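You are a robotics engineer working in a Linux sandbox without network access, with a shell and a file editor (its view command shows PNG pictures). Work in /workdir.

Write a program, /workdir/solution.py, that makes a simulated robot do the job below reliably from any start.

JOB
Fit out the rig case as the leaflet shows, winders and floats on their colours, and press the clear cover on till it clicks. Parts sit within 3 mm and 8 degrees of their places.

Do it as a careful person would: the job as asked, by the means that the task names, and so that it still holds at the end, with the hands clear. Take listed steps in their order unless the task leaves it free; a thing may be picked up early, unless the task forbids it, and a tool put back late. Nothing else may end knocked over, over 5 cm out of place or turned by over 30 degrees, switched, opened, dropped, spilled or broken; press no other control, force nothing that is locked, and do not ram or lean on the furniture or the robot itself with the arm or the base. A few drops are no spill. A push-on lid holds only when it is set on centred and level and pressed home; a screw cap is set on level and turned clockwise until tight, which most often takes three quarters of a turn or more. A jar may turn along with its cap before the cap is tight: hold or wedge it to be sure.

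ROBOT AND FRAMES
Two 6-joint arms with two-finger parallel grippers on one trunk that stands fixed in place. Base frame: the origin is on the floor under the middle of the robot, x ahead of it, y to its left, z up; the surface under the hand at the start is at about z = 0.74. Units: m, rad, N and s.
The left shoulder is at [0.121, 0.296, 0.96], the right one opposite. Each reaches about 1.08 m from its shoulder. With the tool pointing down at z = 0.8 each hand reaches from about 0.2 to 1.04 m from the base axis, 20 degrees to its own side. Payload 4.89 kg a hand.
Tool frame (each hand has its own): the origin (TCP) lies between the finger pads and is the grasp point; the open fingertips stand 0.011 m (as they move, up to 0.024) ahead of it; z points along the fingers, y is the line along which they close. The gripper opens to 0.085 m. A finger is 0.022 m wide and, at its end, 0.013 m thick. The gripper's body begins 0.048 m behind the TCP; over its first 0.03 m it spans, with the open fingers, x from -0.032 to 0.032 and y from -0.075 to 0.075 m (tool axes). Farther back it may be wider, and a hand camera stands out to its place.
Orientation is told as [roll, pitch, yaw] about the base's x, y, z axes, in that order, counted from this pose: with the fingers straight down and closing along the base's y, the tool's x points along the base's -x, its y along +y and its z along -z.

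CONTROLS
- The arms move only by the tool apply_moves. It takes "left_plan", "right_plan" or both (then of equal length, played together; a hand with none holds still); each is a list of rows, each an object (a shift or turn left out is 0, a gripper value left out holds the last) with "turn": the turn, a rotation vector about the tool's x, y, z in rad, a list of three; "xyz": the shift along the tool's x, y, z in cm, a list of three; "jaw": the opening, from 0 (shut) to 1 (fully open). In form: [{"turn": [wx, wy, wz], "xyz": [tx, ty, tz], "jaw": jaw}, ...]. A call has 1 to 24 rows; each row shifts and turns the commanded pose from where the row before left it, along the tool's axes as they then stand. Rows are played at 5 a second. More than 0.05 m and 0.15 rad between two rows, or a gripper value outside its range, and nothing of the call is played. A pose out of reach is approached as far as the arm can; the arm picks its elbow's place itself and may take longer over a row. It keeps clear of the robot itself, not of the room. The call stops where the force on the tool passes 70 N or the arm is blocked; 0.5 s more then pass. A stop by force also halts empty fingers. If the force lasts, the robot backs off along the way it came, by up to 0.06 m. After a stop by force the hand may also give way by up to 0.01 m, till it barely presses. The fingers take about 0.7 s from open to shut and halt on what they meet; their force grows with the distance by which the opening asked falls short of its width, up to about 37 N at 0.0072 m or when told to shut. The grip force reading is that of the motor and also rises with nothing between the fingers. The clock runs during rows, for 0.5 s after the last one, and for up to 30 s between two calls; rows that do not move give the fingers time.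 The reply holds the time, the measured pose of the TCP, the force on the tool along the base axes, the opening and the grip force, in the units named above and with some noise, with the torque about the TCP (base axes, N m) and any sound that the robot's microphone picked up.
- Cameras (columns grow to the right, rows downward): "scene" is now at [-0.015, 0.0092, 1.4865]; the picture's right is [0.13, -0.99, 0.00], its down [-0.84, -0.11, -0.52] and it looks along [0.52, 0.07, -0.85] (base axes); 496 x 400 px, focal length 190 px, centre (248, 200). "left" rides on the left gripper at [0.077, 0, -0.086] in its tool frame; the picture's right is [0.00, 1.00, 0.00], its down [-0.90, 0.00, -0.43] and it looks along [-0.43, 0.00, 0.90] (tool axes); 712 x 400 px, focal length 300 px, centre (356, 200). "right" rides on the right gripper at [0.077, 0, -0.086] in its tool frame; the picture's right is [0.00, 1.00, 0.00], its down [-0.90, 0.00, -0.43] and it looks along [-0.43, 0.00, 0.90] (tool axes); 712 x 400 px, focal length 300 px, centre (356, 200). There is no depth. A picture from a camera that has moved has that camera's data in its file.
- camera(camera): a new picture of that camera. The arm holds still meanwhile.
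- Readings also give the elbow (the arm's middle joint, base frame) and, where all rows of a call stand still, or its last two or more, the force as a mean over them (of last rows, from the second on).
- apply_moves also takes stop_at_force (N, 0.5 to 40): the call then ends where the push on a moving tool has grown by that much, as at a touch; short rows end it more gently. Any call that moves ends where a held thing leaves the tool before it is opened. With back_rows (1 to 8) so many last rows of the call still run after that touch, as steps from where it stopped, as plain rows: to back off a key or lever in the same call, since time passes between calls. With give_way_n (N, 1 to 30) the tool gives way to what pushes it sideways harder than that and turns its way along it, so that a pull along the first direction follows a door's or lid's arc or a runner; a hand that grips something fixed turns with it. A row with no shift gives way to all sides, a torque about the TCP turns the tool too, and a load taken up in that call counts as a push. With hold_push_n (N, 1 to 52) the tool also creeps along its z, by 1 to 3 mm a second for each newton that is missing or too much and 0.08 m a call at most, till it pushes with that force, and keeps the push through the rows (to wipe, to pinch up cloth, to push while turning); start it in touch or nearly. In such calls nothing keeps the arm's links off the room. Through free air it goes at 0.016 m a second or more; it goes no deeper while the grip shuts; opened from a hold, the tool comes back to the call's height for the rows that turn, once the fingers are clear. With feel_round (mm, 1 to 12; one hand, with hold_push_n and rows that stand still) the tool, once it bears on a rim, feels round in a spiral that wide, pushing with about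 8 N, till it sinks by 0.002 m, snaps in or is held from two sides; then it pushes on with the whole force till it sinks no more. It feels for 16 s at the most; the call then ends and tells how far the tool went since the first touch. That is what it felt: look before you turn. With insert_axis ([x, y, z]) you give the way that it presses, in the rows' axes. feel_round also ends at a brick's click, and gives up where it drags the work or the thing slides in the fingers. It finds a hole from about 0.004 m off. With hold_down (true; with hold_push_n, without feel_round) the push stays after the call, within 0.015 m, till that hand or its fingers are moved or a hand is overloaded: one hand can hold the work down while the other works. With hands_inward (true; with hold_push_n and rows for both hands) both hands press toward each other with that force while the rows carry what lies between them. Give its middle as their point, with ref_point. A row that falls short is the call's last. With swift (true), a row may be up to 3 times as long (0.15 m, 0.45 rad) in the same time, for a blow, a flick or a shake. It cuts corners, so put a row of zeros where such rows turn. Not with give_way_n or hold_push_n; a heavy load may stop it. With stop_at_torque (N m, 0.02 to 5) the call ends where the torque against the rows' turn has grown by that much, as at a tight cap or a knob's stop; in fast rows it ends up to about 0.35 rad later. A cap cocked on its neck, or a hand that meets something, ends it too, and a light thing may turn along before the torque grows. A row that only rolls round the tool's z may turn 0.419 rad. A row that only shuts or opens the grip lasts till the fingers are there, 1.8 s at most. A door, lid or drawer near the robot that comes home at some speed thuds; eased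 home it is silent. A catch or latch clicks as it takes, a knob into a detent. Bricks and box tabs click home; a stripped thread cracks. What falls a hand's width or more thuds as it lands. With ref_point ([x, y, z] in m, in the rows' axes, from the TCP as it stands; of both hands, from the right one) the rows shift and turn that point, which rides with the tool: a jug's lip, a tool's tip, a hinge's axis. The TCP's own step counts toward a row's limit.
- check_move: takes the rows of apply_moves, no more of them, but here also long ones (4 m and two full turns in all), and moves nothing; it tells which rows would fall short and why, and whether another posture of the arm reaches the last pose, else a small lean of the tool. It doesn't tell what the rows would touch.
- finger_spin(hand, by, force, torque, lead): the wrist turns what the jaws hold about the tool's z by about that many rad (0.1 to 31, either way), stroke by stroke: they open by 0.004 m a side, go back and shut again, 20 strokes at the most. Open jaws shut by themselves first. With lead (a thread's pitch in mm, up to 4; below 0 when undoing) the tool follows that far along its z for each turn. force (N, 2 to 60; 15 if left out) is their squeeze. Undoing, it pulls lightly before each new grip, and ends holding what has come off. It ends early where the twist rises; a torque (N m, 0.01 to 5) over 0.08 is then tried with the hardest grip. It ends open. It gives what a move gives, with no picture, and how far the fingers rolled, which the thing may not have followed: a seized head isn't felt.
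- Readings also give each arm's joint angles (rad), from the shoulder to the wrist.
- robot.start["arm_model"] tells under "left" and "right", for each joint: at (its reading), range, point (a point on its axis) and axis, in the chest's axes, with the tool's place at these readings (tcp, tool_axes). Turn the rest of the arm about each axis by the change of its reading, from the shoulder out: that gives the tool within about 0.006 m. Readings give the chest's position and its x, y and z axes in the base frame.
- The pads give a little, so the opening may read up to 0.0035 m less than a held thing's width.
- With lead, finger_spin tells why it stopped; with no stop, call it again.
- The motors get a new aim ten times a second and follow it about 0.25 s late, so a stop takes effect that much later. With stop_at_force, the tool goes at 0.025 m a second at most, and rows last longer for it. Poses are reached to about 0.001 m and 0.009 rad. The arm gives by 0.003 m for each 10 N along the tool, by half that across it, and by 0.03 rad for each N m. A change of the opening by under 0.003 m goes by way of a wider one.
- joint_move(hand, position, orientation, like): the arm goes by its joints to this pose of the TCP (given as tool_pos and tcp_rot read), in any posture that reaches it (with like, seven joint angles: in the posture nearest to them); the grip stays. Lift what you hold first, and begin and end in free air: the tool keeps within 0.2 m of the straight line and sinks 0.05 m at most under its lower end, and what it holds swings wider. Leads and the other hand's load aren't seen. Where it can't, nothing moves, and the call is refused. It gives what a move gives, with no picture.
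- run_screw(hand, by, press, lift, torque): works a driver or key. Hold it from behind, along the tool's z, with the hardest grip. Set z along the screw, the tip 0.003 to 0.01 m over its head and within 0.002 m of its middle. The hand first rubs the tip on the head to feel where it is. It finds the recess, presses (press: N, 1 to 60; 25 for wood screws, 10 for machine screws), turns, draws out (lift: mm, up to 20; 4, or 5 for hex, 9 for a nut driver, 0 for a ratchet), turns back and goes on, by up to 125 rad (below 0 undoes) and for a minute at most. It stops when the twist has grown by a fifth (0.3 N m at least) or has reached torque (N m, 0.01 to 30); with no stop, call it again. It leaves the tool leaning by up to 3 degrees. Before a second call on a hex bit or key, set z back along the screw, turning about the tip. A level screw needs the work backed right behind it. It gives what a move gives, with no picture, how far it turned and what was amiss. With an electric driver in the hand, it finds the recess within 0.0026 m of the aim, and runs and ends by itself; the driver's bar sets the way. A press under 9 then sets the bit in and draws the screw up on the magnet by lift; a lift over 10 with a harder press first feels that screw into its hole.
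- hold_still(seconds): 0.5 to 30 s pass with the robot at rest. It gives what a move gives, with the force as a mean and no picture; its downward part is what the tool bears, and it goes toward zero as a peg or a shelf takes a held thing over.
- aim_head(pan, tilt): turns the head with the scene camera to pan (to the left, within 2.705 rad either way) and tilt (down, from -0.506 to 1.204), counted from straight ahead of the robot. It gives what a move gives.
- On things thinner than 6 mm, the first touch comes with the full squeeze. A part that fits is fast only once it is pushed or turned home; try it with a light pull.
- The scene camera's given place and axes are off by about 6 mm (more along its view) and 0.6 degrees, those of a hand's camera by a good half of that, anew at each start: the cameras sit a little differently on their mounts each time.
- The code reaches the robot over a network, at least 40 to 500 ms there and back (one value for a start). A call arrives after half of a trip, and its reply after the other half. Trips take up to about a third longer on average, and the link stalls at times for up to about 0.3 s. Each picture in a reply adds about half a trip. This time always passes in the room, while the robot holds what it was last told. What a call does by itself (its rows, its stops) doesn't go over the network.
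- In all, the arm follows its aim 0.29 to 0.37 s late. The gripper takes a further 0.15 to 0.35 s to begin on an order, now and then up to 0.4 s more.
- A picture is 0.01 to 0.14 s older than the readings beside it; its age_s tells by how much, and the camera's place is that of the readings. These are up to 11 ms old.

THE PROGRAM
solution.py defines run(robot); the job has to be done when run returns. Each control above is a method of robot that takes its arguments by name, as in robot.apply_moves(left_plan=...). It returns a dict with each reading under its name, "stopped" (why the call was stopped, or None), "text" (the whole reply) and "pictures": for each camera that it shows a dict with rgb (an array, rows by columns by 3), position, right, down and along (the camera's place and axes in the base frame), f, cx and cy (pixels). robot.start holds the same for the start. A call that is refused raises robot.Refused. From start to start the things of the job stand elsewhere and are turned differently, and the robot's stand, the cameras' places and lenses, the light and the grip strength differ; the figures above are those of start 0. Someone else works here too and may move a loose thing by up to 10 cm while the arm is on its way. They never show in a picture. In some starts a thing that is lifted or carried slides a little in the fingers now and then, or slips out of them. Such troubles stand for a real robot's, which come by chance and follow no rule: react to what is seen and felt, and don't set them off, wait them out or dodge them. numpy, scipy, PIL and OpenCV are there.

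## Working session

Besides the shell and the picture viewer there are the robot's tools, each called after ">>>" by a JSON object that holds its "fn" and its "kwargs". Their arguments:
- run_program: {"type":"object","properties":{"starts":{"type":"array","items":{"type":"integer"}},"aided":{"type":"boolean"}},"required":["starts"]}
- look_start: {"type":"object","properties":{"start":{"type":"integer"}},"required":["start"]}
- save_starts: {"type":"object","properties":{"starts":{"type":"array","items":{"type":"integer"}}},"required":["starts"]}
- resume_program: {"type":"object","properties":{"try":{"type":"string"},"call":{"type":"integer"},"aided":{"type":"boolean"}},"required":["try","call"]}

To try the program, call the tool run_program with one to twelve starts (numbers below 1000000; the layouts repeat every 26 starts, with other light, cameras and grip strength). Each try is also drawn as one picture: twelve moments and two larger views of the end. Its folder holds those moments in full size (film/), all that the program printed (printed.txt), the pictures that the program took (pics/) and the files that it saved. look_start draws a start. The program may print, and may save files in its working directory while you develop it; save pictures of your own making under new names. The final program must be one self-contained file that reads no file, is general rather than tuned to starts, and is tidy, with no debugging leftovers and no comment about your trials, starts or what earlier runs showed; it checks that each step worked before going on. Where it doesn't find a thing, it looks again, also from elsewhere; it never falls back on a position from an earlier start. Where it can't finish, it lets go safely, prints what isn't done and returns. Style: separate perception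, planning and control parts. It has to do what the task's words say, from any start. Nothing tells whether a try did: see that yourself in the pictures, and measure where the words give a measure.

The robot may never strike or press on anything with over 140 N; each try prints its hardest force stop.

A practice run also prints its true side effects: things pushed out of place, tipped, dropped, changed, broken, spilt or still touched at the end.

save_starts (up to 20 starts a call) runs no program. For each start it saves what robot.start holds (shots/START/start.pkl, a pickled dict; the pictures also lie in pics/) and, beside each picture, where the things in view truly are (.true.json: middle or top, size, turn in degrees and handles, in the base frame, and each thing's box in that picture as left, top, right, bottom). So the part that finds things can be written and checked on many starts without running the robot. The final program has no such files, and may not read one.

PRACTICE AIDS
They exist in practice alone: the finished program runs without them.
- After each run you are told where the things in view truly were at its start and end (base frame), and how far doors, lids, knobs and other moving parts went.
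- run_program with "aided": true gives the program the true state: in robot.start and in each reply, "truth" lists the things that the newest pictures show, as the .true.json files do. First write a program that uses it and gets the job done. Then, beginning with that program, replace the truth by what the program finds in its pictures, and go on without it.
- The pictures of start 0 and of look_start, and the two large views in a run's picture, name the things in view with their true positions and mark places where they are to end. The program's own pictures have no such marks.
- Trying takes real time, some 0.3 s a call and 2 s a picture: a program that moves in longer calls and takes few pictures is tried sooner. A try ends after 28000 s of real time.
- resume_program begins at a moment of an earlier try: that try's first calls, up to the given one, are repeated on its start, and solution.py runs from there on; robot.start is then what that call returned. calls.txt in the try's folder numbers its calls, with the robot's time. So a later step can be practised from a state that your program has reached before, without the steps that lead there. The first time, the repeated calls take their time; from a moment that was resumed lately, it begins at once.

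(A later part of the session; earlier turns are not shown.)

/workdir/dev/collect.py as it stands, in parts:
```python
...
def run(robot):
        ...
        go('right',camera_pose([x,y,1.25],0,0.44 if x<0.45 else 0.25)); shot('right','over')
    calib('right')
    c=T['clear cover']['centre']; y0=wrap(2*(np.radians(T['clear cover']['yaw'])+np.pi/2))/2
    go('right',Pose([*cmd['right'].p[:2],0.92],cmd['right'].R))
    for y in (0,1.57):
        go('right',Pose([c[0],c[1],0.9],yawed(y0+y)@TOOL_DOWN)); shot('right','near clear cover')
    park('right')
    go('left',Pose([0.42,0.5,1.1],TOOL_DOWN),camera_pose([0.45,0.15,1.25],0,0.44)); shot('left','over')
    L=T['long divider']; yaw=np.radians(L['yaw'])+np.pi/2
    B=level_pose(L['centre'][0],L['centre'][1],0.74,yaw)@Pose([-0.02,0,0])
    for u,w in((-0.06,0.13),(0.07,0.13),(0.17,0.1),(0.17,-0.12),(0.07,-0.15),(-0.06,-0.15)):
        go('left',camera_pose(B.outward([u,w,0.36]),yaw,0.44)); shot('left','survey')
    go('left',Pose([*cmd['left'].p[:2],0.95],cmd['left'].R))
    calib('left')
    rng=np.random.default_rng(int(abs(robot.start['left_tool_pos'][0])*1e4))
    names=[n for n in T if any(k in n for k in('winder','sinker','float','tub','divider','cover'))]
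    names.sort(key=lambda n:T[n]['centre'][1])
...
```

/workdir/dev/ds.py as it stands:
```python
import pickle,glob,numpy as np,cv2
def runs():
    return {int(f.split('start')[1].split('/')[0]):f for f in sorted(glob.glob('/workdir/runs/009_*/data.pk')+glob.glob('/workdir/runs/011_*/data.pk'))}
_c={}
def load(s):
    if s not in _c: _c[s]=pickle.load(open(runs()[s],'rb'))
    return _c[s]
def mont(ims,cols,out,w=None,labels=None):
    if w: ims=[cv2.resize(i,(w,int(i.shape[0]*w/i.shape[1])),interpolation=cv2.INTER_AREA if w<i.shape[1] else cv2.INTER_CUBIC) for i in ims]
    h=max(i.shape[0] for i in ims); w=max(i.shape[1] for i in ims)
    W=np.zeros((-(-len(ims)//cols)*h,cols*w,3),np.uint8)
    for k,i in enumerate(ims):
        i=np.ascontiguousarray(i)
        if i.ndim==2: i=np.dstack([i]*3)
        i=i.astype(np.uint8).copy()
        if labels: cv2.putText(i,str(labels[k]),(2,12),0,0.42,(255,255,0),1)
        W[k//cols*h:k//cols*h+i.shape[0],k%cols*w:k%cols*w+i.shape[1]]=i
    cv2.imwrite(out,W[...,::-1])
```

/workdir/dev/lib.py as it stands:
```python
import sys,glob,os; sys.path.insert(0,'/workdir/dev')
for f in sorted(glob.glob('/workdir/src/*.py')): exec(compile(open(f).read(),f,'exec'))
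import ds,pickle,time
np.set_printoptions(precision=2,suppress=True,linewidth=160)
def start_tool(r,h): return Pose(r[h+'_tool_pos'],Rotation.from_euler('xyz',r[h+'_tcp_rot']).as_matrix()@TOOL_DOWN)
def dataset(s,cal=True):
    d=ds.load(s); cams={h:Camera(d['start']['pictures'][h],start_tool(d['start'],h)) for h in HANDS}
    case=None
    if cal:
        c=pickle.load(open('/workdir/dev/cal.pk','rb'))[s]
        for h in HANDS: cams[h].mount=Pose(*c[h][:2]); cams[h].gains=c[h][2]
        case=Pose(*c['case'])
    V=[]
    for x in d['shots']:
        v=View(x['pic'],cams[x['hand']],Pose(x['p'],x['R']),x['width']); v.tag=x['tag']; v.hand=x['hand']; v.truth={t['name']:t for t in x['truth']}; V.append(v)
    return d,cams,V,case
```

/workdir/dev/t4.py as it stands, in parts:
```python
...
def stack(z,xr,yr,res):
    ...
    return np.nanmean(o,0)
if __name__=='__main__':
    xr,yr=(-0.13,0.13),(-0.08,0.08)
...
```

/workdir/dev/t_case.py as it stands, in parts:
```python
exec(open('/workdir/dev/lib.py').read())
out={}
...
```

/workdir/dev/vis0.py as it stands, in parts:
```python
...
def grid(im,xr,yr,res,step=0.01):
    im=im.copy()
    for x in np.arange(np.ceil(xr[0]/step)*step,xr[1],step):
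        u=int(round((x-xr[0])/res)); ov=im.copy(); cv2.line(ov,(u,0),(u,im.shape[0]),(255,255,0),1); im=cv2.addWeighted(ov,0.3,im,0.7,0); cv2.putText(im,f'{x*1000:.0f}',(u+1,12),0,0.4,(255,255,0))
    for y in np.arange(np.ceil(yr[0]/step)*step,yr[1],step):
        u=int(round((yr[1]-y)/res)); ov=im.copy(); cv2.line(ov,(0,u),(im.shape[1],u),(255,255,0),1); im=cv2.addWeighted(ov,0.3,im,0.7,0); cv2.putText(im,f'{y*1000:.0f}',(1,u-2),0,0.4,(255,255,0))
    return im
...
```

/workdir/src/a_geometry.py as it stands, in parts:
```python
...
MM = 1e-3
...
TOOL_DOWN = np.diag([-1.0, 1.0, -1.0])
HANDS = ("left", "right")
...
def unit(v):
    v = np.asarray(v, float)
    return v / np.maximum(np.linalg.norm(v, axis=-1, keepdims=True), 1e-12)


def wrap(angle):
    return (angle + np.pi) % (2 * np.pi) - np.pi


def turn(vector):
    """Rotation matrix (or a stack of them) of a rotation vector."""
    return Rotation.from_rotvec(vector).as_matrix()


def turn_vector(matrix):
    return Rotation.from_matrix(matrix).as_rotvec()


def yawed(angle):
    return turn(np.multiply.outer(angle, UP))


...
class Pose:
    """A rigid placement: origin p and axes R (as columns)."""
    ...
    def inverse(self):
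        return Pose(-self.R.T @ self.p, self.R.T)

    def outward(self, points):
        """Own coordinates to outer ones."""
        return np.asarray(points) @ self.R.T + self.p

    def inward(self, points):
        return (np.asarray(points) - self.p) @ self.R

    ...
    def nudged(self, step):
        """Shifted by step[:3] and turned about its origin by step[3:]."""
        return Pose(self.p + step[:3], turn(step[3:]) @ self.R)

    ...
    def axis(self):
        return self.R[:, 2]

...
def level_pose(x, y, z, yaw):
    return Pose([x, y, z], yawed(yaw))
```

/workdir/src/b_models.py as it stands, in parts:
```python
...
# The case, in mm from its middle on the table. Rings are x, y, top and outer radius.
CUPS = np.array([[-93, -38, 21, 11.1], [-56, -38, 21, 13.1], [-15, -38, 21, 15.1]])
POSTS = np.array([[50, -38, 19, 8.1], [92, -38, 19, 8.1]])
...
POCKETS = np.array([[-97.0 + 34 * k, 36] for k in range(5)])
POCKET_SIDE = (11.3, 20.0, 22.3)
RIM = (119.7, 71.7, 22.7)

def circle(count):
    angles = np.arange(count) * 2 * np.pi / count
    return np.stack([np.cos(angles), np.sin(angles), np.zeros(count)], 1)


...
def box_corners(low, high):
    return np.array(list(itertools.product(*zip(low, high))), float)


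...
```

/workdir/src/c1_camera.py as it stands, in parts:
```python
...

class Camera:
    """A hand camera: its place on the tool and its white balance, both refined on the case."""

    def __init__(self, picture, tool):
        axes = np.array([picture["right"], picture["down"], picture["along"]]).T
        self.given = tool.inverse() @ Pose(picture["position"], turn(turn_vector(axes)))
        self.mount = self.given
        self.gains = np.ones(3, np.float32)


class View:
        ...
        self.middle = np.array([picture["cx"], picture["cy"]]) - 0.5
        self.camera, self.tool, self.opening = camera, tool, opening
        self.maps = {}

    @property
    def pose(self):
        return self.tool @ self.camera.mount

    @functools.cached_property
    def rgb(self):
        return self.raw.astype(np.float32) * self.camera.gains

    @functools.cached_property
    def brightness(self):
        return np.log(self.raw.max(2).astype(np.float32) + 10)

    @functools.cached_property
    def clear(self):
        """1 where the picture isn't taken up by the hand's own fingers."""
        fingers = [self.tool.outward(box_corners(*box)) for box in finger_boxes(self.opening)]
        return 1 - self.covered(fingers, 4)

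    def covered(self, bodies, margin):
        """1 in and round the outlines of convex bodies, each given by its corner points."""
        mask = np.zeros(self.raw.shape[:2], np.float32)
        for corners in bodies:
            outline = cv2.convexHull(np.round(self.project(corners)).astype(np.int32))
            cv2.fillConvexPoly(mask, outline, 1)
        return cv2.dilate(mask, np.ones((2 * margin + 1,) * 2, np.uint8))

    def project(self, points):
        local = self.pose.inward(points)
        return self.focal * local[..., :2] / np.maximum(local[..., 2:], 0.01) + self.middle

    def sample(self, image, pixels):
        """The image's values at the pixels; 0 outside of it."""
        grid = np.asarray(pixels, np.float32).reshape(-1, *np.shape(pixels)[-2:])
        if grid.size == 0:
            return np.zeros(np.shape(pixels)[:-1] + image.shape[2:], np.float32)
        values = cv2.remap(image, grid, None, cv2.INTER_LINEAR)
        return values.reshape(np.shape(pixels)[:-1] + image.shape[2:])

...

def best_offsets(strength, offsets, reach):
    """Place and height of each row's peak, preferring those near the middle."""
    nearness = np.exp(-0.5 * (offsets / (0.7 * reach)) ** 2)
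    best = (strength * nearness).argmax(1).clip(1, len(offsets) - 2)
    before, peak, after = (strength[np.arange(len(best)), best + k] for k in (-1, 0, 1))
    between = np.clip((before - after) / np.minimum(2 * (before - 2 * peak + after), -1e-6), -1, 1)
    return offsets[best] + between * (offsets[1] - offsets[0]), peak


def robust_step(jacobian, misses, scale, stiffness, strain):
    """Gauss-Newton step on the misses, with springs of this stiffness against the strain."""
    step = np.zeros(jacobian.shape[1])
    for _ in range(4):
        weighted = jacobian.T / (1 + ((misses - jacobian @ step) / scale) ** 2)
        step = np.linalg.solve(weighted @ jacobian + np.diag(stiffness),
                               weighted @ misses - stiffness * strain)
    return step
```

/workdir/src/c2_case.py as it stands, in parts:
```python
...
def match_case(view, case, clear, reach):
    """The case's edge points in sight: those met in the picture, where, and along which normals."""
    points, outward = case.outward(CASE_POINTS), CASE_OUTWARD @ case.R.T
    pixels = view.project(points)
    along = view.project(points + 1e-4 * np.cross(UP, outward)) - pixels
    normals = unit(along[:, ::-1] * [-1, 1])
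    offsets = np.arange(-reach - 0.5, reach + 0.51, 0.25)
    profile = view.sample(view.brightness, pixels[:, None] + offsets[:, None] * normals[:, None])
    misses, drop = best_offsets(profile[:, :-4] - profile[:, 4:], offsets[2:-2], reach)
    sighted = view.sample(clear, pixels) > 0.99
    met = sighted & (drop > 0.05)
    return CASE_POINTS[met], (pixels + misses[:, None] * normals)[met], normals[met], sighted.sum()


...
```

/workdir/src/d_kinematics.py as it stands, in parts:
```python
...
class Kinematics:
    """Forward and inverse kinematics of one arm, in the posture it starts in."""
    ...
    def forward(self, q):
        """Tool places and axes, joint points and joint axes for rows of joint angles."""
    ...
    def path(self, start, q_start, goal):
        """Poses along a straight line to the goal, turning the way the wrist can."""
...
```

View /workdir/v/a.png

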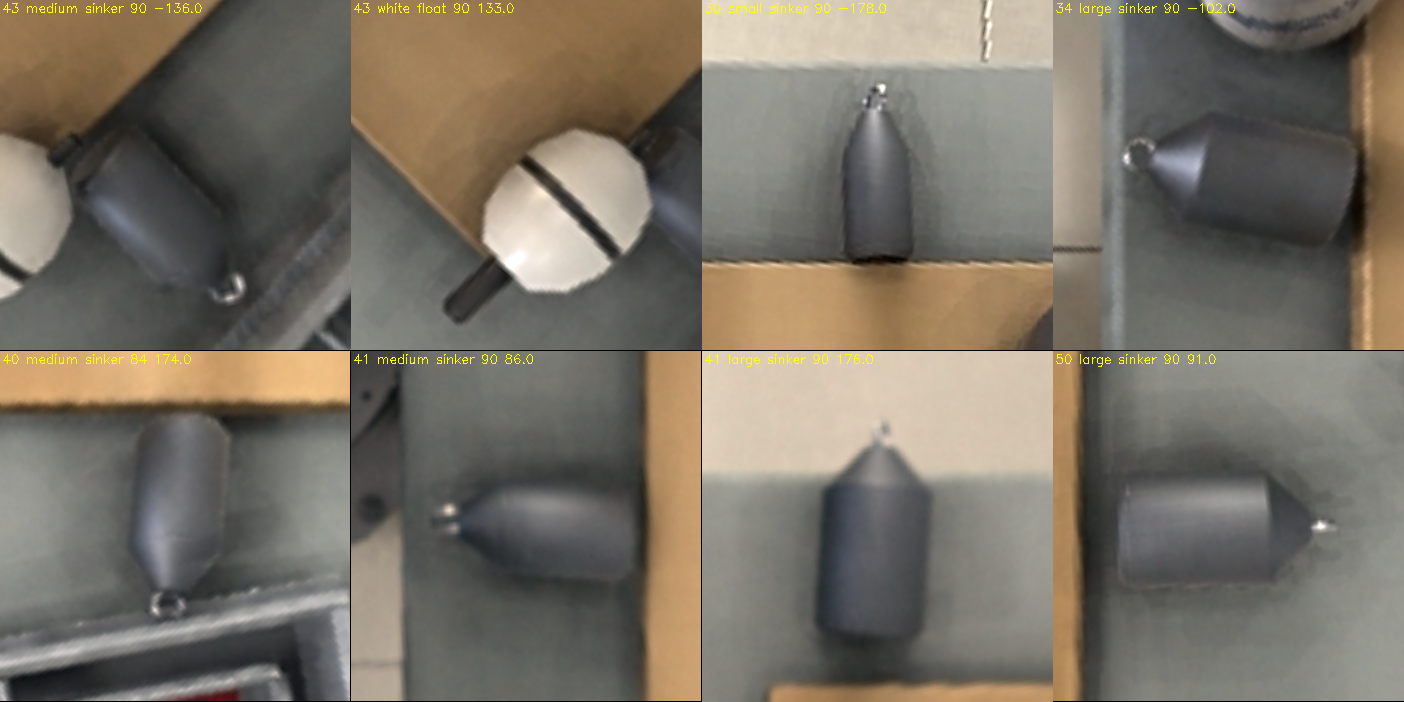

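```bash
cd /workdir && sed -i 's/\[\[-93, -38, 21, 11.1\], \[-56, -38, 21, 13.1\], \[-15, -38, 21, 15.1\]\]/[[-93.1, -38, 21, 11.15], [-56, -38, 21, 13.15], [-15, -38, 21, 15.15]]/; s/(11.3, 20.0, 22.3)/(11.5, 20.0, 21.9)/; s/(119.7, 71.7, 22.7)/(119.8, 71.9, 22.2)/' src/b_models.py && python dev/t_case.py >/dev/null; cat > dev/t_col.py <<'EOF'
exec(open('/workdir/dev/lib.py').read())
import matplotlib; matplotlib.use('Agg'); import matplotlib.pyplot as plt
D={}
for s in ds.runs():
    d,cams,V,c=dataset(s); T=d['truth']
    Ld=T['long divider']; B=level_pose(*Ld['centre'][:2],0.74,np.radians(Ld['yaw'])+np.pi/2)
    for v in V:
        if not(v.tag.startswith('near') or v.tag=='survey'): continue
        im=cv2.GaussianBlur(v.rgb,(0,0),0.8)
        def add(n,P):
            ok=v.at(v.clear,P)>0.99
            D.setdefault(n,[]).append(v.at(im,P)[ok])
        rng=np.random.default_rng(0)
        for n,t in T.items():
            if v.tag=='near '+n or v.tag=='survey':
                p=np.array(t['centre'])
                if 'winder' in n: add(n,p+rng.uniform(-.009,.009,(30,3)))
                if 'sinker' in n: add('sinker',p+rng.uniform(-.003,.003,(20,3)))
                if 'float' in n: add(n,p+rng.uniform(-.005,.005,(30,3))+[0,0,0.005])
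                if 'tub' in n: add(n,p+rng.uniform(-.009,.009,(30,3))*[1,1,0]+[0,0,0.017])
                if 'long' in n: add(n,p+rng.uniform(-.1,.1,(30,1))*B.R[:,1]+[0,0,0.015])
        if v.tag=='survey':
            add('board',B.outward(rng.uniform([-0.15,-0.16,0.009],[0.11,0.16,0.009],(60,3))))
            add('table',B.outward(rng.uniform([0.13,-0.2,0],[0.2,0.19,0],(40,3))))
fig,ax=plt.subplots(3,4,figsize=(18,12))
for a,(n,x) in zip(ax.ravel(),D.items()):
    x=np.vstack(x)+4; l=np.log(x)
    a.scatter(l[:,0]-l[:,1],l[:,2]-l[:,1],c=(x/170).clip(0,1),s=4); a.set_title(n+' V %s'%np.percentile(x.max(1),[5,50,95]).round()); a.grid()
    if n in('sinker','table','white float','long divider'): a.set_xlim(-.4,.4); a.set_ylim(-.4,.4)
    else: a.set_xlim(-1.6,1.8); a.set_ylim(-1.8,1.2)
plt.tight_layout(); plt.savefig('v/a.png',dpi=80); print(list(D))
EOF
python dev/t_col.py
```

```text
Traceback (most recent call last):
  File "/workdir/dev/t_col.py", line 2, in <module>
    import matplotlib; matplotlib.use('Agg'); import matplotlib.pyplot as plt
    ^^^^^^^^^^^^^^^^^
ModuleNotFoundError: No module named 'matplotlib'
```

```bash
cd /workdir && python - <<'EOF'
s=open('dev/t_col.py').read()
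s=s.replace("import matplotlib; matplotlib.use('Agg'); import matplotlib.pyplot as plt\n","")
s=s[:s.index('fig,ax')]+'''
def plot(names,xr,yr,step,cols=None):
    im=np.full((700,700,3),255,np.uint8)
    f=lambda x,y:(int((x-xr[0])/(xr[1]-xr[0])*700),int((yr[1]-y)/(yr[1]-yr[0])*700))
    for g in np.arange(-4,4,step):
        cv2.line(im,f(g,-9),f(g,9),(220,)*3); cv2.line(im,f(-9,g),f(9,g),(220,)*3); cv2.putText(im,f'{g:.1f}',(f(g,0)[0],690),0,0.4,0); cv2.putText(im,f'{g:.1f}',(2,f(0,g)[1]),0,0.4,0)
    for k,n in enumerate(names):
        x=np.vstack(D[n])+4; l=np.log(x); x=x[::max(1,len(x)//1500)]; l=np.log(x)
        for a,c in zip(l,x): cv2.circle(im,f(a[0]-a[1],a[2]-a[1]),1,cols[k] if cols else (c/c.max()*200).tolist(),-1)
    return im
for n in D: print(n,np.percentile(np.vstack(D[n]).max(1),[5,50,95]).round())
ds.mont([plot([n for n in D if 'winder' in n or n in('board','orange float','spare hook tub')],(-1.6,2),(-2,1.6),0.2),plot(['table','sinker','white float','long divider'],(-.4,.4),(-.4,.4),0.1,[(0,160,0),(0,0,0),(255,0,0),(0,0,255)])],2,'v/a.png')
'''
open('dev/t_col.py','w').write(s)
EOF
python dev/t_col.py
```

```text
long divider [ 84. 135. 174.]
red rig winder [ 42.  88. 137.]
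orange rig winder [ 50. 115. 173.]
yellow rig winder [ 52. 109. 174.]
green rig winder [ 36.  73. 100.]
blue rig winder [ 44.  82. 119.]
spare hook tub [ 89. 114. 143.]
sinker [32. 50. 85.]
orange float [ 96. 142. 191.]
white float [102. 141. 189.]
board [ 44.  96. 140.]
table [ 61.  89. 113.]
```

View /workdir/v/a.png

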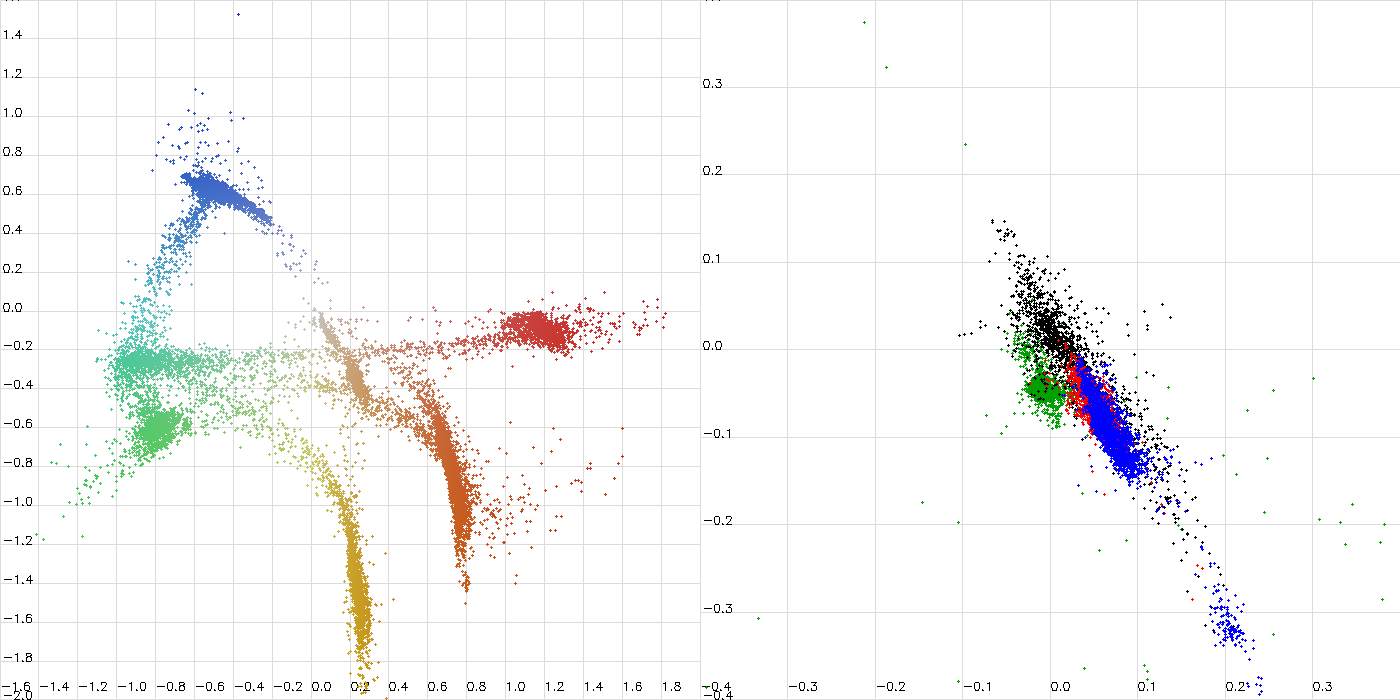

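```bash
cd /workdir && cat > dev/reach.py <<'EOF'

import pickle
def run(robot):
    S={'r':robot.start}; out=[]
    chest=Pose(robot.start['chest position'],np.array(robot.start['chest axes']).T)
    K={h:Kinematics(robot.start['arm_model'][h],chest) for h in HANDS}
    def tool(h): return Pose(S['r'][h+'_tool_pos'],Rotation.from_euler('xyz',S['r'][h+'_tcp_rot']).as_matrix()@TOOL_DOWN)
    cmd={h:tool(h) for h in HANDS}
    def rows_of(a,poses):
        rows=[]
        for b in poses:
            d=a.inverse()@b; rows.append({'xyz':(d.p*100).tolist(),'turn':turn_vector(d.R).tolist()}); a=b
        return rows
    def go(h,*goals):
        poses=[]; a=cmd[h]; q=np.array(S['r'][h+'_joint angles'])[K[h].live]
        for g in goals:
            poses+=K[h].path(a,q,g); a=g; q=K[h].inverse([g])[0][0]
        rows=rows_of(cmd[h],poses)+[{}]*3
        for i in range(0,len(rows),24): S['r']=robot.apply_moves(**{h+'_plan':rows[i:i+24]})
        cmd[h]=a
    def park(h):
        s=1 if h=='left' else -1
        go(h,Pose([*cmd[h].p[:2],1.1],cmd[h].R),Pose([0.42,s*0.5,1.1],TOOL_DOWN),Pose([0.25,s*0.74,1.1],yawed(s*0.5)@TOOL_DOWN))
    park('left'); park('right')
    rng=np.random.default_rng(int(abs(robot.start['left_tool_pos'][0])*1e4))
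    for h,s in(('left',1),('right',-1)):
        go(h,Pose([0.42,s*0.5,1.1],TOOL_DOWN),Pose([0.52,s*0.1,0.9],TOOL_DOWN))
        for k in range(260):
            x=rng.uniform(0.17,0.45); y=s*rng.uniform(-0.48,0.5); z=rng.choice([0.78,0.87,0.95])
            tilt=0 if k<130 else rng.uniform(0,1); az=rng.uniform(-np.pi,np.pi)
            g=Pose([x,y,z],turn(tilt*np.array([np.cos(az),np.sin(az),0]))@yawed(rng.uniform(-2.2,2.2)-s*0.6)@TOOL_DOWN)
            q,room=K[h].inverse([g])
            if room[0]<0.05: continue
            q0=np.array(S['r'][h+'_joint angles'])[K[h].live]
            P=K[h].path(cmd[h],q0,g); P=P[::-1][::2][::-1]
            r=robot.check_move(**{h+'_plan':rows_of(cmd[h],P)})
            out.append((h,[(p.p,p.R) for p in P],{k:v for k,v in r.items() if k not in('pictures','truth')}))
        park(h)
    pickle.dump((out,robot.start),open('reach.pk','wb'))
EOF
cat src/a_geometry.py src/d_kinematics.py dev/reach.py > solution.py
```

```text
(no output)
```

>>> {"fn": "run_program", "kwargs": {"starts": [0,1]}}

```text
start 0: the program ran to its end; ended at 154 s after 465 calls; force stops 0; side effects: none; picture: runs/012_start0/film.png
truly, at the start (base frame, m): rig case middle [0.328, -0.082, 0.752], turned -92.0 degrees; long divider middle [0.44, 0.245, 0.77], turned -90.0 degrees; short divider middle [0.315, 0.315, 0.77], turned -90.0 degrees; red rig winder middle [0.474, 0.18, 0.775], turned -166.0 degrees; orange rig winder middle [0.318, 0.199, 0.775], turned -172.0 degrees; yellow rig winder middle [0.624, 0.138, 0.766], turned 136.0 degrees; green rig winder middle [0.253, 0.295, 0.766], turned -179.0 degrees; blue rig winder middle [0.527, 0.404, 0.775], turned 24.0 degrees; spare hook tub middle [0.504, 0.077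, 0.766], turned 20.0 degrees; large sinker middle [0.377, 0.344, 0.771], turned 43.0 degrees; orange float middle [0.376, 0.231, 0.776], turned 179.0 degrees; white float middle [0.465, 0.44, 0.767], turned 144.0 degrees; clear cover middle [0.52, -0.098, 0.782], turned -97.0 degrees; case leaflet middle [0.778, 0.092, 0.873], turned -93.0 degrees; case parts board middle [0.42, 0.245, 0.753], turned -90.0 degrees
truly, at the end (base frame, m): rig case middle [0.328, -0.082, 0.752], turned -92.0 degrees; long divider middle [0.44, 0.245, 0.77], turned -90.0 degrees; short divider middle [0.315, 0.315, 0.77], turned -90.0 degrees; red rig winder middle [0.474, 0.18, 0.775], turned -166.0 degrees; orange rig winder middle [0.318, 0.199, 0.775], turned -172.0 degrees; yellow rig winder middle [0.624, 0.138, 0.766], turned 136.0 degrees; green rig winder middle [0.253, 0.295, 0.766], turned -179.0 degrees; blue rig winder middle [0.527, 0.404, 0.775], turned 24.0 degrees; spare hook tub middle [0.504, 0.077, 0.766], turned 20.0 degrees; large sinker middle [0.377, 0.344, 0.771], turned 43.0 degrees; orange float middle [0.376, 0.231, 0.776], turned 179.0 degrees; white float middle [0.465, 0.44, 0.767], turned 144.0 degrees; clear cover middle [0.52, -0.098, 0.782], turned -97.0 degrees; yellow lead weight middle [0.346, -0.597, 0.757], turned -104.0 degrees; blue lead weight middle [0.42, -0.622, 0.757], turned -80.0 degrees; rig keeper middle [0.41, -0.88, 0.753], turned -90.0 degrees

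start 1: the program ran to its end; ended at 164 s after 457 calls; force stops 0; side effects: none; picture: runs/012_start1/film.png
truly, at the start (base frame, m): rig case middle [0.363, -0.131, 0.752], turned -87.0 degrees; long divider middle [0.44, 0.245, 0.77], turned -90.0 degrees; short divider middle [0.315, 0.315, 0.77], turned -90.0 degrees; red rig winder middle [0.309, 0.027, 0.748], turned -5.0 degrees; orange rig winder middle [0.558, 0.316, 0.775], turned 36.0 degrees; yellow rig winder middle [0.336, 0.406, 0.775], turned -176.0 degrees; green rig winder middle [0.499, 0.055, 0.767], turned 76.0 degrees; blue rig winder middle [0.244, 0.151, 0.766], turned 172.0 degrees; spare hook tub middle [0.678, 0.347, 0.757], turned -160.0 degrees; medium sinker middle [0.594, 0.414, 0.76], turned 131.0 degrees; large sinker middle [0.302, 0.115, 0.771], turned -57.0 degrees; orange float middle [0.489, 0.156, 0.776], turned 7.0 degrees; white float middle [0.594, 0.144, 0.767], turned 122.0 degrees; clear cover middle [0.535, -0.09, 0.782], turned -90.0 degrees; case leaflet middle [0.739, 0.027, 0.873], turned -89.0 degrees; case parts board middle [0.42, 0.245, 0.753], turned -90.0 degrees
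truly, at the end (base frame, m): rig case middle [0.363, -0.131, 0.752], turned -87.0 degrees; long divider middle [0.44, 0.245, 0.77], turned -90.0 degrees; short divider middle [0.315, 0.315, 0.77], turned -90.0 degrees; red rig winder middle [0.309, 0.027, 0.748], turned -5.0 degrees; orange rig winder middle [0.558, 0.316, 0.775], turned 36.0 degrees; yellow rig winder middle [0.336, 0.406, 0.775], turned -176.0 degrees; green rig winder middle [0.499, 0.055, 0.767], turned 76.0 degrees; blue rig winder middle [0.244, 0.151, 0.766], turned 172.0 degrees; spare hook tub middle [0.678, 0.347, 0.757], turned -160.0 degrees; medium sinker middle [0.594, 0.414, 0.76], turned 131.0 degrees; large sinker middle [0.302, 0.115, 0.771], turned -57.0 degrees; orange float middle [0.489, 0.156, 0.776], turned 7.0 degrees; white float middle [0.594, 0.144, 0.767], turned 122.0 degrees; clear cover middle [0.535, -0.09, 0.782], turned -90.0 degrees; yellow lead weight middle [0.346, -0.597, 0.757], turned -104.0 degrees; blue lead weight middle [0.42, -0.622, 0.757], turned -80.0 degrees
```

```bash
cd /workdir && cat > dev/t_reach.py <<'EOF'
exec(open('/workdir/dev/lib.py').read())
import collections,re
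O=[]
for s in (0,1):
    o,st=pickle.load(open(f'runs/012_start{s}/reach.pk','rb')); O+=o
print(O[0][2])
bad=[o for o in O if 'short' in o[2]['text']]
print(len(O),len(bad)); print(bad[0][2])
print(collections.Counter(re.sub(r'[-\d.]+','#',o[2]['text'])[:330] for o in O).most_common(8))
EOF
python dev/t_reach.py
```

```text
{'stopped': None, 'text': 'left hand would fall short: row 6 (row 6: the arm would meet the other arm; short by 0.039 m and 0.105 rad; no clear posture reaches the last pose from here)', 'left hand would fall short': 'row 6 (row 6: the arm would meet the other arm; short by 0.039 m and 0.105 rad; no clear posture reaches the last pose from here)'}
906 203
{'stopped': None, 'text': 'left hand would fall short: row 6 (row 6: the arm would meet the other arm; short by 0.039 m and 0.105 rad; no clear posture reaches the last pose from here)', 'left hand would fall short': 'row 6 (row 6: the arm would meet the other arm; short by 0.039 m and 0.105 rad; no clear posture reaches the last pose from here)'}
[('every row is in reach', 703), ("right hand would fall short: row # (row #: the arm would meet the robot's body; short by # m and # rad; no clear posture reaches the last pose from here; it does with the tool turned by [#, #, #] rad about the base axes)", 27), ('left hand would fall short: row # (row #: the arm would meet the other arm; short by # m and # rad; no clear posture reaches the last pose from here; it does with the tool turned by [#, #, #] rad about the base axes)', 26), ('right hand would fall short: row #, # (row #: the arm would meet the other arm; short by # m and # rad; no clear posture reaches the last pose from here)', 25), ('right hand would fall short: row # (row #: the arm would meet the other arm; short by # m and # rad; no clear posture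 reaches the last pose from here; it does with the tool turned by [#, #, #] rad about the base axes)', 24), ('left hand would fall short: row #, # (row #: the arm would meet the other arm; short by # m and # rad; no clear posture reaches the last pose from here)', 22), ("left hand would fall short: row # (row #: the arm would meet the robot's body; short by # m and # rad; no clear posture reaches the last pose from here; it does with the tool turned by [#, #, #] rad about the base axes)", 18), ("left hand would fall short: row # (row #: the arm would meet the robot's body; short by # m and # rad; no clear posture reaches the last pose from here)", 12)]
```

```bash
cd /workdir && cat >> dev/t_reach.py <<'EOF'
chest=Pose(st['chest position'],np.array(st['chest axes']).T)
K={h:Kinematics(st['arm_model'][h],chest) for h in HANDS}
ims=[]
for h in HANDS:
    print(h,'points',K[h].points.round(3).tolist(),'tcp',K[h].tcp,'axes',K[h].axes.round(2).tolist(),'home',K[h].home)
    s=1 if h=='left' else -1
    q,_=K[h].inverse([Pose([0.25,s*0.74,1.1],yawed(s*0.5)@TOOL_DOWN)]); print(' parked',q,K[h].forward(q)[2].round(3).tolist())
    im=np.full((500,1100,3),255,np.uint8); f=lambda p:(int(550-p[1]*1000),int(550-p[0]*1000))
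    for g in np.arange(-0.5,0.6,0.1):
        cv2.line(im,f((g,-1)),f((g,1)),(220,)*3); cv2.line(im,f((-1,g)),f((1,g)),(220,)*3); cv2.putText(im,f'{g:.1f}',f((0.06,g)),0,0.4,0); cv2.putText(im,f'{g:.1f}',f((g,0.54)),0,0.4,0)
    for hh,P,r in O:
        if hh!=h: continue
        p,R=P[-1]; t=r['text']; c=(0,160,0) if 'every' in t else (255,0,0) if 'other arm' in t else (0,0,255) if 'body' in t else (0,0,0)
        if R[2,2]<-0.9999: cv2.circle(im,f(p),5,c,-1)
        else: cv2.line(im,f(p),f(p-R[:,2]*0.03),c,1); cv2.circle(im,f(p),2,c,-1)
    ims.append(im)
ds.mont(ims,1,'v/a.png')
EOF
python dev/t_reach.py | tail -4
```

```text
left points [[0.06, 0.42, 0.96], [0.053, 0.282, 0.96], [0.184, 0.407, 1.366], [0.552, 0.388, 1.232], [0.545, 0.262, 1.232], [0.645, 0.256, 1.132]] tcp [0.65 0.26 0.99] axes [[0.0, 0.0, -1.0], [0.05, 1.0, 0.0], [0.05, 1.0, 0.0], [-0.05, -1.0, 0.0], [1.0, -0.05, 0.0], [0.0, 0.0, 1.0]] home [0.05 0.3  1.62 1.92 1.57 0.05]
 parked [[-1.4  -0.35  1.96  1.62  1.57 -0.9 ]] [[[0.06, 0.42, 0.96], [0.196, 0.397, 0.96], [0.043, 0.277, 1.36], [0.108, 0.663, 1.342], [0.233, 0.641, 1.342], [0.25, 0.74, 1.242]]]
right points [[0.06, -0.42, 0.96], [0.056, -0.282, 0.96], [0.194, -0.41, 1.363], [0.575, -0.399, 1.274], [0.572, -0.272, 1.274], [0.672, -0.269, 1.174]] tcp [ 0.67 -0.27  1.03] axes [[0.0, 0.0, 1.0], [-0.03, 1.0, 0.0], [-0.03, 1.0, 0.0], [0.03, -1.0, 0.0], [-1.0, -0.03, -0.0], [0.0, 0.0, -1.0]] home [0.03 0.32 1.48 1.8  1.57 0.03]
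 parked [[-1.4  -0.35  1.96  1.62  1.57 -0.9 ]] [[[0.06, -0.42, 0.96], [0.196, -0.397, 0.96], [0.043, -0.277, 1.36], [0.108, -0.663, 1.342], [0.233, -0.641, 1.342], [0.25, -0.74, 1.242]]]
```

View /workdir/v/a.png

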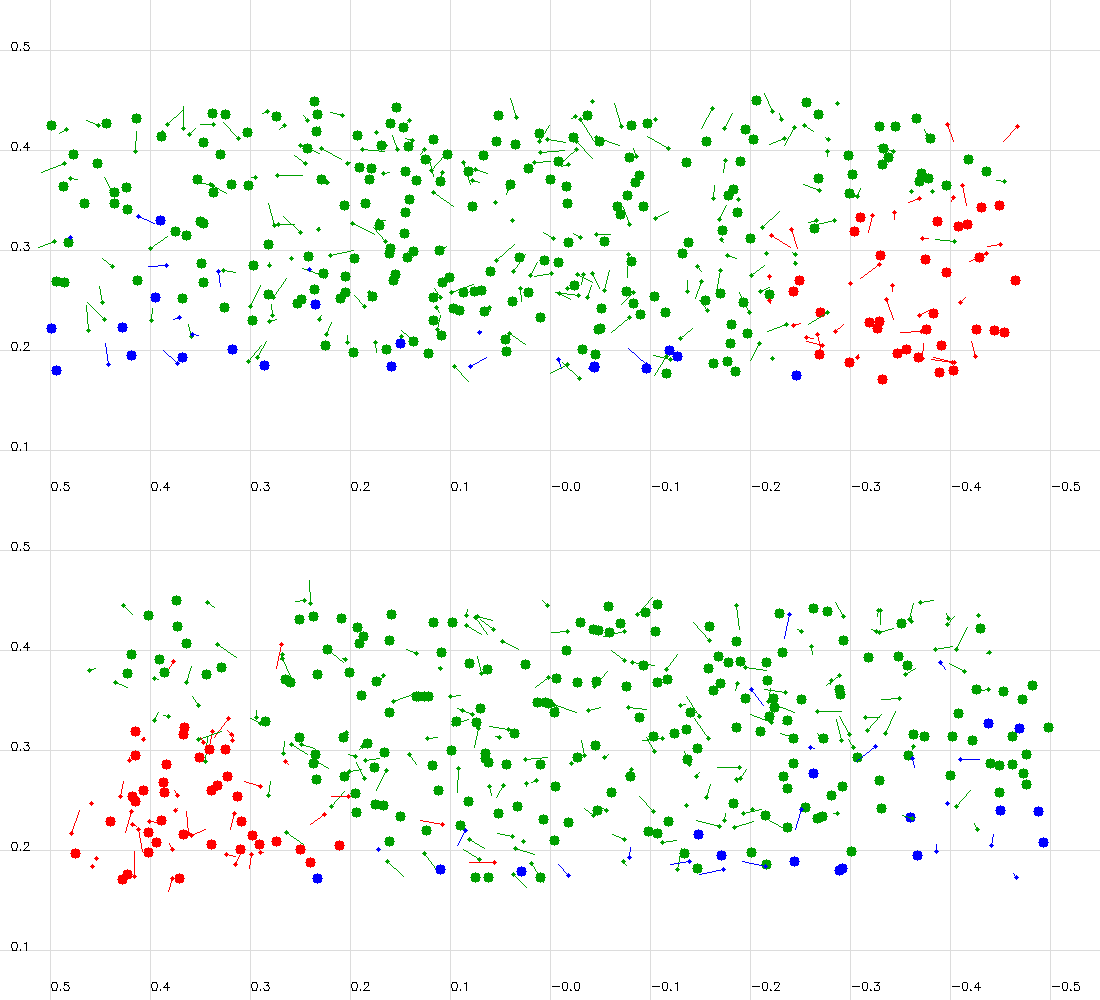

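```bash
cd /workdir && python - <<'EOF'
s=open('src/c1_camera.py').read()
i=s.index('def best_offsets'); j=s.index('def robust_step')
s=s[:i]+'''def best_offsets(strength, offsets, reach, merit=1.0):
    """Place, index and height of each row's best peak, preferring those near the middle."""
    peaks = np.zeros(strength.shape, bool)
    peaks[:, 1:-1] = (strength[:, 1:-1] >= strength[:, :-2]) & (strength[:, 1:-1] > strength[:, 2:])
    nearness = np.exp(-0.5 * (offsets / (0.8 * reach)) ** 2)
    best = (peaks * np.sqrt(np.maximum(strength, 0)) * merit * nearness).argmax(1)
    index = np.arange(len(best)), best.clip(1, len(offsets) - 2)
    before, peak, after = (strength[index[0], index[1] + k] for k in (-1, 0, 1))
    between = np.clip((before - after) / np.minimum(2 * (before - 2 * peak + after), -1e-6), -1, 1)
    return offsets[best] + between * (offsets[1] - offsets[0]), index, peak * peaks[index]


'''+s[j:]
s=s.replace('''    @functools.cached_property
    def clear(self):''','''    @functools.cached_property
    def tones(self):
        """Red and blue against green (as logarithms), and brightness against the work surface."""
        smooth = cv2.GaussianBlur(self.rgb, (0, 0), 0.7) + 4
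        red, blue = (np.log(smooth[..., k] / smooth[..., 1]) for k in (0, 2))
        value = smooth.max(2)
        surface = (PAINTS["table"](red, blue, 1) + PAINTS["wood"](red, blue, 1)) * self.clear > 0.5
        level = np.median(value[surface] if surface.mean() > 0.03 else value[self.clear > 0])
        return red, blue, value / level

    def paint(self, *names):
        """How well (0 to 1) each pixel matches one of these paints."""
        if names not in self.maps:
            self.maps[names] = np.minimum(sum(PAINTS[name](*self.tones) for name in names), 1)
        return self.maps[names]

    @functools.cached_property
    def clear(self):''')
s=s.replace('''class Camera:''','''def above(value, limit, width):
    return np.clip((value - limit) / width + 0.5, 0, 1)


def below(value, limit, width):
    return 1 - above(value, limit, width)


def greenness(red, blue):
    return -0.77 * red - 0.64 * blue


def grey(red, blue):
    warmth = 0.64 * red - 0.77 * blue
    return below(np.abs(warmth - 0.03), 0.22, 0.1) * below(np.abs(greenness(red, blue)), 0.13, 0.06)


def neutral(red, blue):
    return grey(red, blue) * below(greenness(red, blue), 0.019, 0.02)


PAINTS = {
    "red": lambda r, b, v: above(r, 0.6, 0.3) * above(b + 0.42 * r, 0, 0.15),
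    "orange": lambda r, b, v: above(r, 0.47, 0.14) * below(b + 0.42 * r, 0, 0.15),
    "yellow": lambda r, b, v: below(b, -0.8, 0.25) * below(np.abs(r - 0.13), 0.3, 0.12),
    "green": lambda r, b, v: below(r, -0.4, 0.3) * below(b - 0.5 * r, 0, 0.15),
    "blue": lambda r, b, v: above(b, 0.3, 0.2) * below(r, -0.05, 0.1),
    "line": lambda r, b, v: below(r, -0.4, 0.3) * above(b - 0.5 * r, 0, 0.15) * below(b, 0.2, 0.2),
    "wood": lambda r, b, v: below(np.abs(r - 0.27), 0.15, 0.06) * below(np.abs(b + 0.47), 0.25, 0.08),
    "table": lambda r, b, v: grey(r, b) * above(greenness(r, b), 0.015, 0.015) * below(v, 1.45, 0.2),
    "white": lambda r, b, v: grey(r, b) * above(v, 1.2, 0.3),
    "pale": lambda r, b, v: neutral(r, b) * above(v, 0.65, 0.3),
    "lead": lambda r, b, v: neutral(r, b) * below(v, 1.05, 0.4),
    "black": lambda r, b, v: below(np.hypot(r, b), 0.5, 0.3) * below(v, 0.62, 0.25),
}


class Camera:''')
open('src/c1_camera.py','w').write(s)
s=open('src/c2_case.py').read()
s=s.replace("misses, drop = best_offsets","misses, _, drop = best_offsets")
open('src/c2_case.py','w').write(s)
EOF
cat > src/b2_shapes.py <<'EOF'


def lathe(profile):
    """Points on the rings of a profile of (radius, height) in mm."""
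    return np.vstack([radius * circle(40) + [0, 0, height] for radius, height in profile]) * MM


def block(length, width, low, high):
    return box_corners((-length / 2, -width / 2, low), (length / 2, width / 2, high)) * MM


class Shape:
    """A thing's form round its middle: convex pieces, each with the paints that it shows.

    Round things have their axis along z, long ones their length along x."""

    def __init__(self, kind, size, pieces):
        self.kind, self.pieces = kind, pieces
        self.size = np.array(size) * MM
        self.points = np.vstack([points for points, _ in pieces])
        self.reach = np.linalg.norm(self.points, axis=1).max()
        self.round = kind in ("winder", "tub", "sinker", "float")

    def depth(self, axes):
        """How far it reaches below its middle when turned like this."""
        return -(self.points @ axes[2]).min()


def winder(colour):
    profile = [(25.2, -8), (26, -7.2), (26, 7.2), (25.2, 8)]
    return Shape("winder", (52, 52, 16), [(lathe(profile), (colour, "line"))])


def sinker(diameter):
    radius, half = diameter / 2, 11 + diameter / 2
    profile = [(radius - 1, -half), (radius, 1 - half), (radius, half - 14), (2.5, half - 5)]
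    return Shape("sinker", (diameter, diameter, 2 * half), [(lathe(profile), ("lead",))])


def bobber(colour):
    body = [(3, -13), (9, -7.5), (12.4, 1), (12.4, 9), (9, 17.5), (3, 22)]
    return Shape("float", (25, 25, 54), [(lathe(body), (colour,)),
                                         (lathe([(2.5, -27), (2.5, -13)]), ("black",)),
                                         (lathe([(2.2, 22), (2.2, 27)]), ("black",))])


def divider(length):
    return Shape("divider", (length, 4, 42), [(block(length, 4, -21, 21), ("white", "pale"))])


SHAPES = {
    "long divider": divider(231),
    "short divider": divider(65),
    **{f"{colour} winder": winder(colour) for colour in ("red", "orange", "yellow", "green", "blue")},
    "tub": Shape("tub", (42, 42, 34), [(lathe([(21, 10), (21, 17)]), ("blue",)),
                                       (lathe([(20, -17), (20, 10)]), ("white", "pale"))]),
    "small sinker": sinker(14),
    "medium sinker": sinker(18),
    "large sinker": sinker(22),
    "orange float": bobber("orange"),
    "white float": bobber("white"),
    "cover": Shape("cover", (247, 151, 84), [(block(80, 14, 30, 42), ("black",))]),
}
EOF
cat > src/c3_things.py <<'EOF'


# ---------------------------------------------------------------- perception: the other things

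def outline(view, shape, pose, spacing):
    """For each piece the points along its visible outline, with their normals in the picture."""
    loops = []
    for own, paints in shape.pieces:
        points = pose.outward(own)
        pixels = view.project(points)
        order = cv2.convexHull(pixels.astype(np.float32), returnPoints=False)[:, 0]
        loop = np.r_[order, order[0]]
        sides = np.diff(pixels[loop], axis=0)
        marks = np.r_[0, np.cumsum(np.linalg.norm(sides, axis=1))]
        at = np.linspace(0, marks[-1], int(np.clip(marks[-1] / spacing, 8, 200)), endpoint=False) + 0.01
        side = (np.searchsorted(marks, at) - 1).clip(0, len(order) - 1)
        samples = np.stack([np.interp(at, marks, points[loop, k]) for k in range(3)], 1)
        distance = np.linalg.norm(points.mean(0) - view.pose.p)
        loops.append((distance, samples, side, pixels[order], unit(sides[:, ::-1] * [1, -1]), paints))
    for distance, samples, side, _, normals, paints in loops:
        shown = np.ones(len(samples), bool)
        if shape.kind == "winder":
            shown &= np.abs(pose.inward(samples)[:, 2]) > 3.5 * MM
        for other, _, _, corners, facing, _ in loops:
            if other < distance:
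                shown &= (view.project(samples) @ facing.T - (corners * facing).sum(1)).max(1) > 1
        yield samples[shown], normals[side[shown]], paints


def match_outline(view, clear, shape, pose, reach):
    """Where the picture has the thing's outline: points, slopes, misses and how sure each is."""
    scale = view.focal / max(np.linalg.norm(pose.p - view.pose.p), 0.05)
    reach = max(2.0, reach * scale)
    offsets = np.arange(-np.ceil(reach) - 2, np.ceil(reach) + 2.01, 0.5)
    for points, normals, paints in outline(view, shape, pose, 3):
        pixels = view.project(points)
        sighted = view.sample(clear, pixels) > 0.99
        if sighted.sum() < 2:
            continue
        points, normals = points[sighted], normals[sighted]
        lines = pixels[sighted, None] + offsets[:, None] * normals[:, None]
        colour, paint = view.sample(view.rgb, lines), view.sample(view.paint(*paints), lines)
        inner, outer = colour[:, 3:-5], colour[:, 5:-3]
        contrast = np.linalg.norm(outer - inner, axis=2) / ((outer + inner).max(2) / 2 + 15)
        merit = (0.15 + 0.85 * paint[:, :-8]) * (1 - 0.7 * paint[:, 8:]) * view.sample(clear, lines)[:, 4:-4]
        misses, index, strength = best_offsets(contrast, offsets[4:-4], reach, merit)
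        yield points, view.slopes(points, normals), misses, merit[index] * np.minimum(strength / 0.1, 1)


def fit_shape(sights, shape, guess, stiffness, reaches=(5, 3, 2, 1.2, 1.2)):
    """The pose near the guess whose outline best meets the views, and how well (0 to 1).

    Sights are views with their masks; the stiffness ties each way of moving to the guess."""
    pose, score = guess, 0.0
    for reach in reaches:
        matches = [match for view, clear in sights
                   for match in match_outline(view, clear, shape, pose, reach * MM)]
        if not matches:
            return guess, 0.0
        points, slopes, misses, sure = (np.concatenate(column) for column in zip(*matches))
        rows = np.hstack([slopes @ guess.R, np.cross(points - pose.p, slopes) @ guess.R])
        offset = guess.inverse() @ pose
        weight = np.sqrt(sure)
        step = robust_step(rows * weight[:, None], misses * weight, 0.4 * reach, stiffness,
                           np.r_[offset.p, turn_vector(offset.R)])
        pose = guess @ offset.nudged(step)
        score = np.sum(sure / (1 + (misses - rows @ step) ** 4)) / max(len(sure), 30)
    return pose, score


LOOSE = np.array([1e3, 1e3, 1e3, 3.0, 3.0, 3.0])
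ROUND = np.array([1e3, 1e3, 1e3, 3.0, 3.0, 1e9])
LEVEL = np.array([1e3, 1e3, 1e3, 1e9, 1e9, 3.0])
UPRIGHT = np.array([1e3, 1e3, 1e3, 1e9, 1e9, 1e9])
STANDING = np.array([1e3, 1e3, 1e12, 1e9, 1e9, 3.0])
EOF
cat > dev/t_parts.py <<'EOF'
exec(open('/workdir/dev/lib.py').read())
def myname(n): return {'spare hook tub':'tub','clear cover':'cover'}.get(n,n.replace('rig ',''))
def attitudes(shape):
    side=[yawed(a)@turn([0,np.pi/2,0]) for a in np.radians(np.arange(0,360,30))]
    if shape.kind=='winder': return [np.eye(3)]+side[:6]
    if shape.round: return [np.eye(3)]+side
def draw(v,shape,pose,half=60,z=3):
    c=v.project(pose.p[None])[0]; g=np.stack(np.meshgrid(np.arange(-half,half,1/z),np.arange(-half,half,1/z)),-1)+c
    im=np.ascontiguousarray((v.sample(v.rgb,g)*1.5).clip(0,255).astype(np.uint8))
    for P,n,_ in outline(v,shape,pose,3):
        for u in (v.project(P)-c+half)*z: cv2.circle(im,tuple(np.round(u).astype(int)),1,(255,0,255),-1)
    return im
if __name__=='__main__':
  R={}
  for s in ds.runs():
    d,cams,V,c=dataset(s)
    for n,t in d['truth'].items():
        m=myname(n)
        if m not in SHAPES: continue
        sh=SHAPES[m]; vs=[v for v in V if v.tag=='near '+n]
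        if len(vs)<2 or (s==43): continue
        S=[(v,v.clear) for v in vs]; t0=time.process_time()
        if sh.round: res=[fit_shape(S,sh,Pose(t['centre'],A),ROUND) for A in attitudes(sh)]
        else: res=[fit_shape(S,sh,level_pose(*t['centre'],np.radians(t['yaw'])),LEVEL)]
        p,q=max(res,key=lambda r:r[1]); p,q=fit_shape(S,sh,p,ROUND if sh.round else LEVEL,(2,1.2,1.2))
        tilt=np.degrees(np.arccos(p.axis[2]))
        R.setdefault(sh.kind,[]).append((s,m,(p.p-t['centre'])*1000,tilt,t['tilt'],q,time.process_time()-t0,p,np.degrees(wrap(p.yaw-np.radians(t['yaw'])))))
  for k,r in R.items():
    E=np.array([x[2] for x in r]); Q=np.array([x[5] for x in r])
    print(k,len(r),'median',np.median(E,0),'mad',np.median(np.abs(E-np.median(E,0)),0),'q',np.percentile(Q,[0,10,50,90]),'t',np.mean([x[6] for x in r]).round(2))
    for x in r:
        tt=abs(90-x[3]) if k=='winder' else x[3]
        if np.abs(x[2]-np.median(E,0)).max()>1.3 or abs(tt-x[4])>3 or (k in('divider','cover') and abs(x[8])>0.8): print('    ',x[0],x[1],x[2],round(tt,1),x[4],round(x[5],2),round(x[8],1))
  pickle.dump({(x[0],x[1]):(x[7].p,x[7].R) for r in R.values() for x in r},open('dev/fits.pk','wb'))
EOF
python dev/t_parts.py
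```

```text
Traceback (most recent call last):
  File "/workdir/dev/t_parts.py", line 1, in <module>
    exec(open('/workdir/dev/lib.py').read())
    ~~~~^^^^^^^^^^^^^^^^^^^^^^^^^^^^^^^^^^^^
  File "<string>", line 2, in <module>
  File "/workdir/src/b2_shapes.py", line 52, in <module>
    "long divider": divider(231),
                    ~~~~~~~^^^^^
  File "/workdir/src/b2_shapes.py", line 48, in divider
    return Shape("divider", (length, 4, 42), [(block(length, 4, -21, 21), ("white", "pale"))])
                                               ~~~~~^^^^^^^^^^^^^^^^^^^^
  File "/workdir/src/b2_shapes.py", line 9, in block
    return box_corners((-length / 2, -width / 2, low), (length / 2, width / 2, high)) * MM
           ^^^^^^^^^^^
NameError: name 'box_corners' is not defined
```

```bash
cd /workdir && mv src/b_models.py src/b1_models.py && python dev/t_parts.py
```

```text
Traceback (most recent call last):
  File "/workdir/dev/t_parts.py", line 23, in <module>
    if sh.round: res=[fit_shape(S,sh,Pose(t['centre'],A),ROUND) for A in attitudes(sh)]
                      ~~~~~~~~~^^^^^^^^^^^^^^^^^^^^^^^^^^^^^^^^
  File "/workdir/src/c3_things.py", line 57, in fit_shape
    for match in match_outline(view, clear, shape, pose, reach * MM)]
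                 ~~~~~~~~~~~~~^^^^^^^^^^^^^^^^^^^^^^^^^^^^^^^^^^^^^^
  File "/workdir/src/c3_things.py", line 37, in match_outline
    sighted = view.sample(clear, pixels) > 0.99
              ~~~~~~~~~~~^^^^^^^^^^^^^^^
  File "/workdir/src/c1_camera.py", line 110, in sample
    grid = np.asarray(pixels, np.float32).reshape(-1, *np.shape(pixels)[-2:])
ValueError: cannot reshape array of size 0 into shape (0,2)
```

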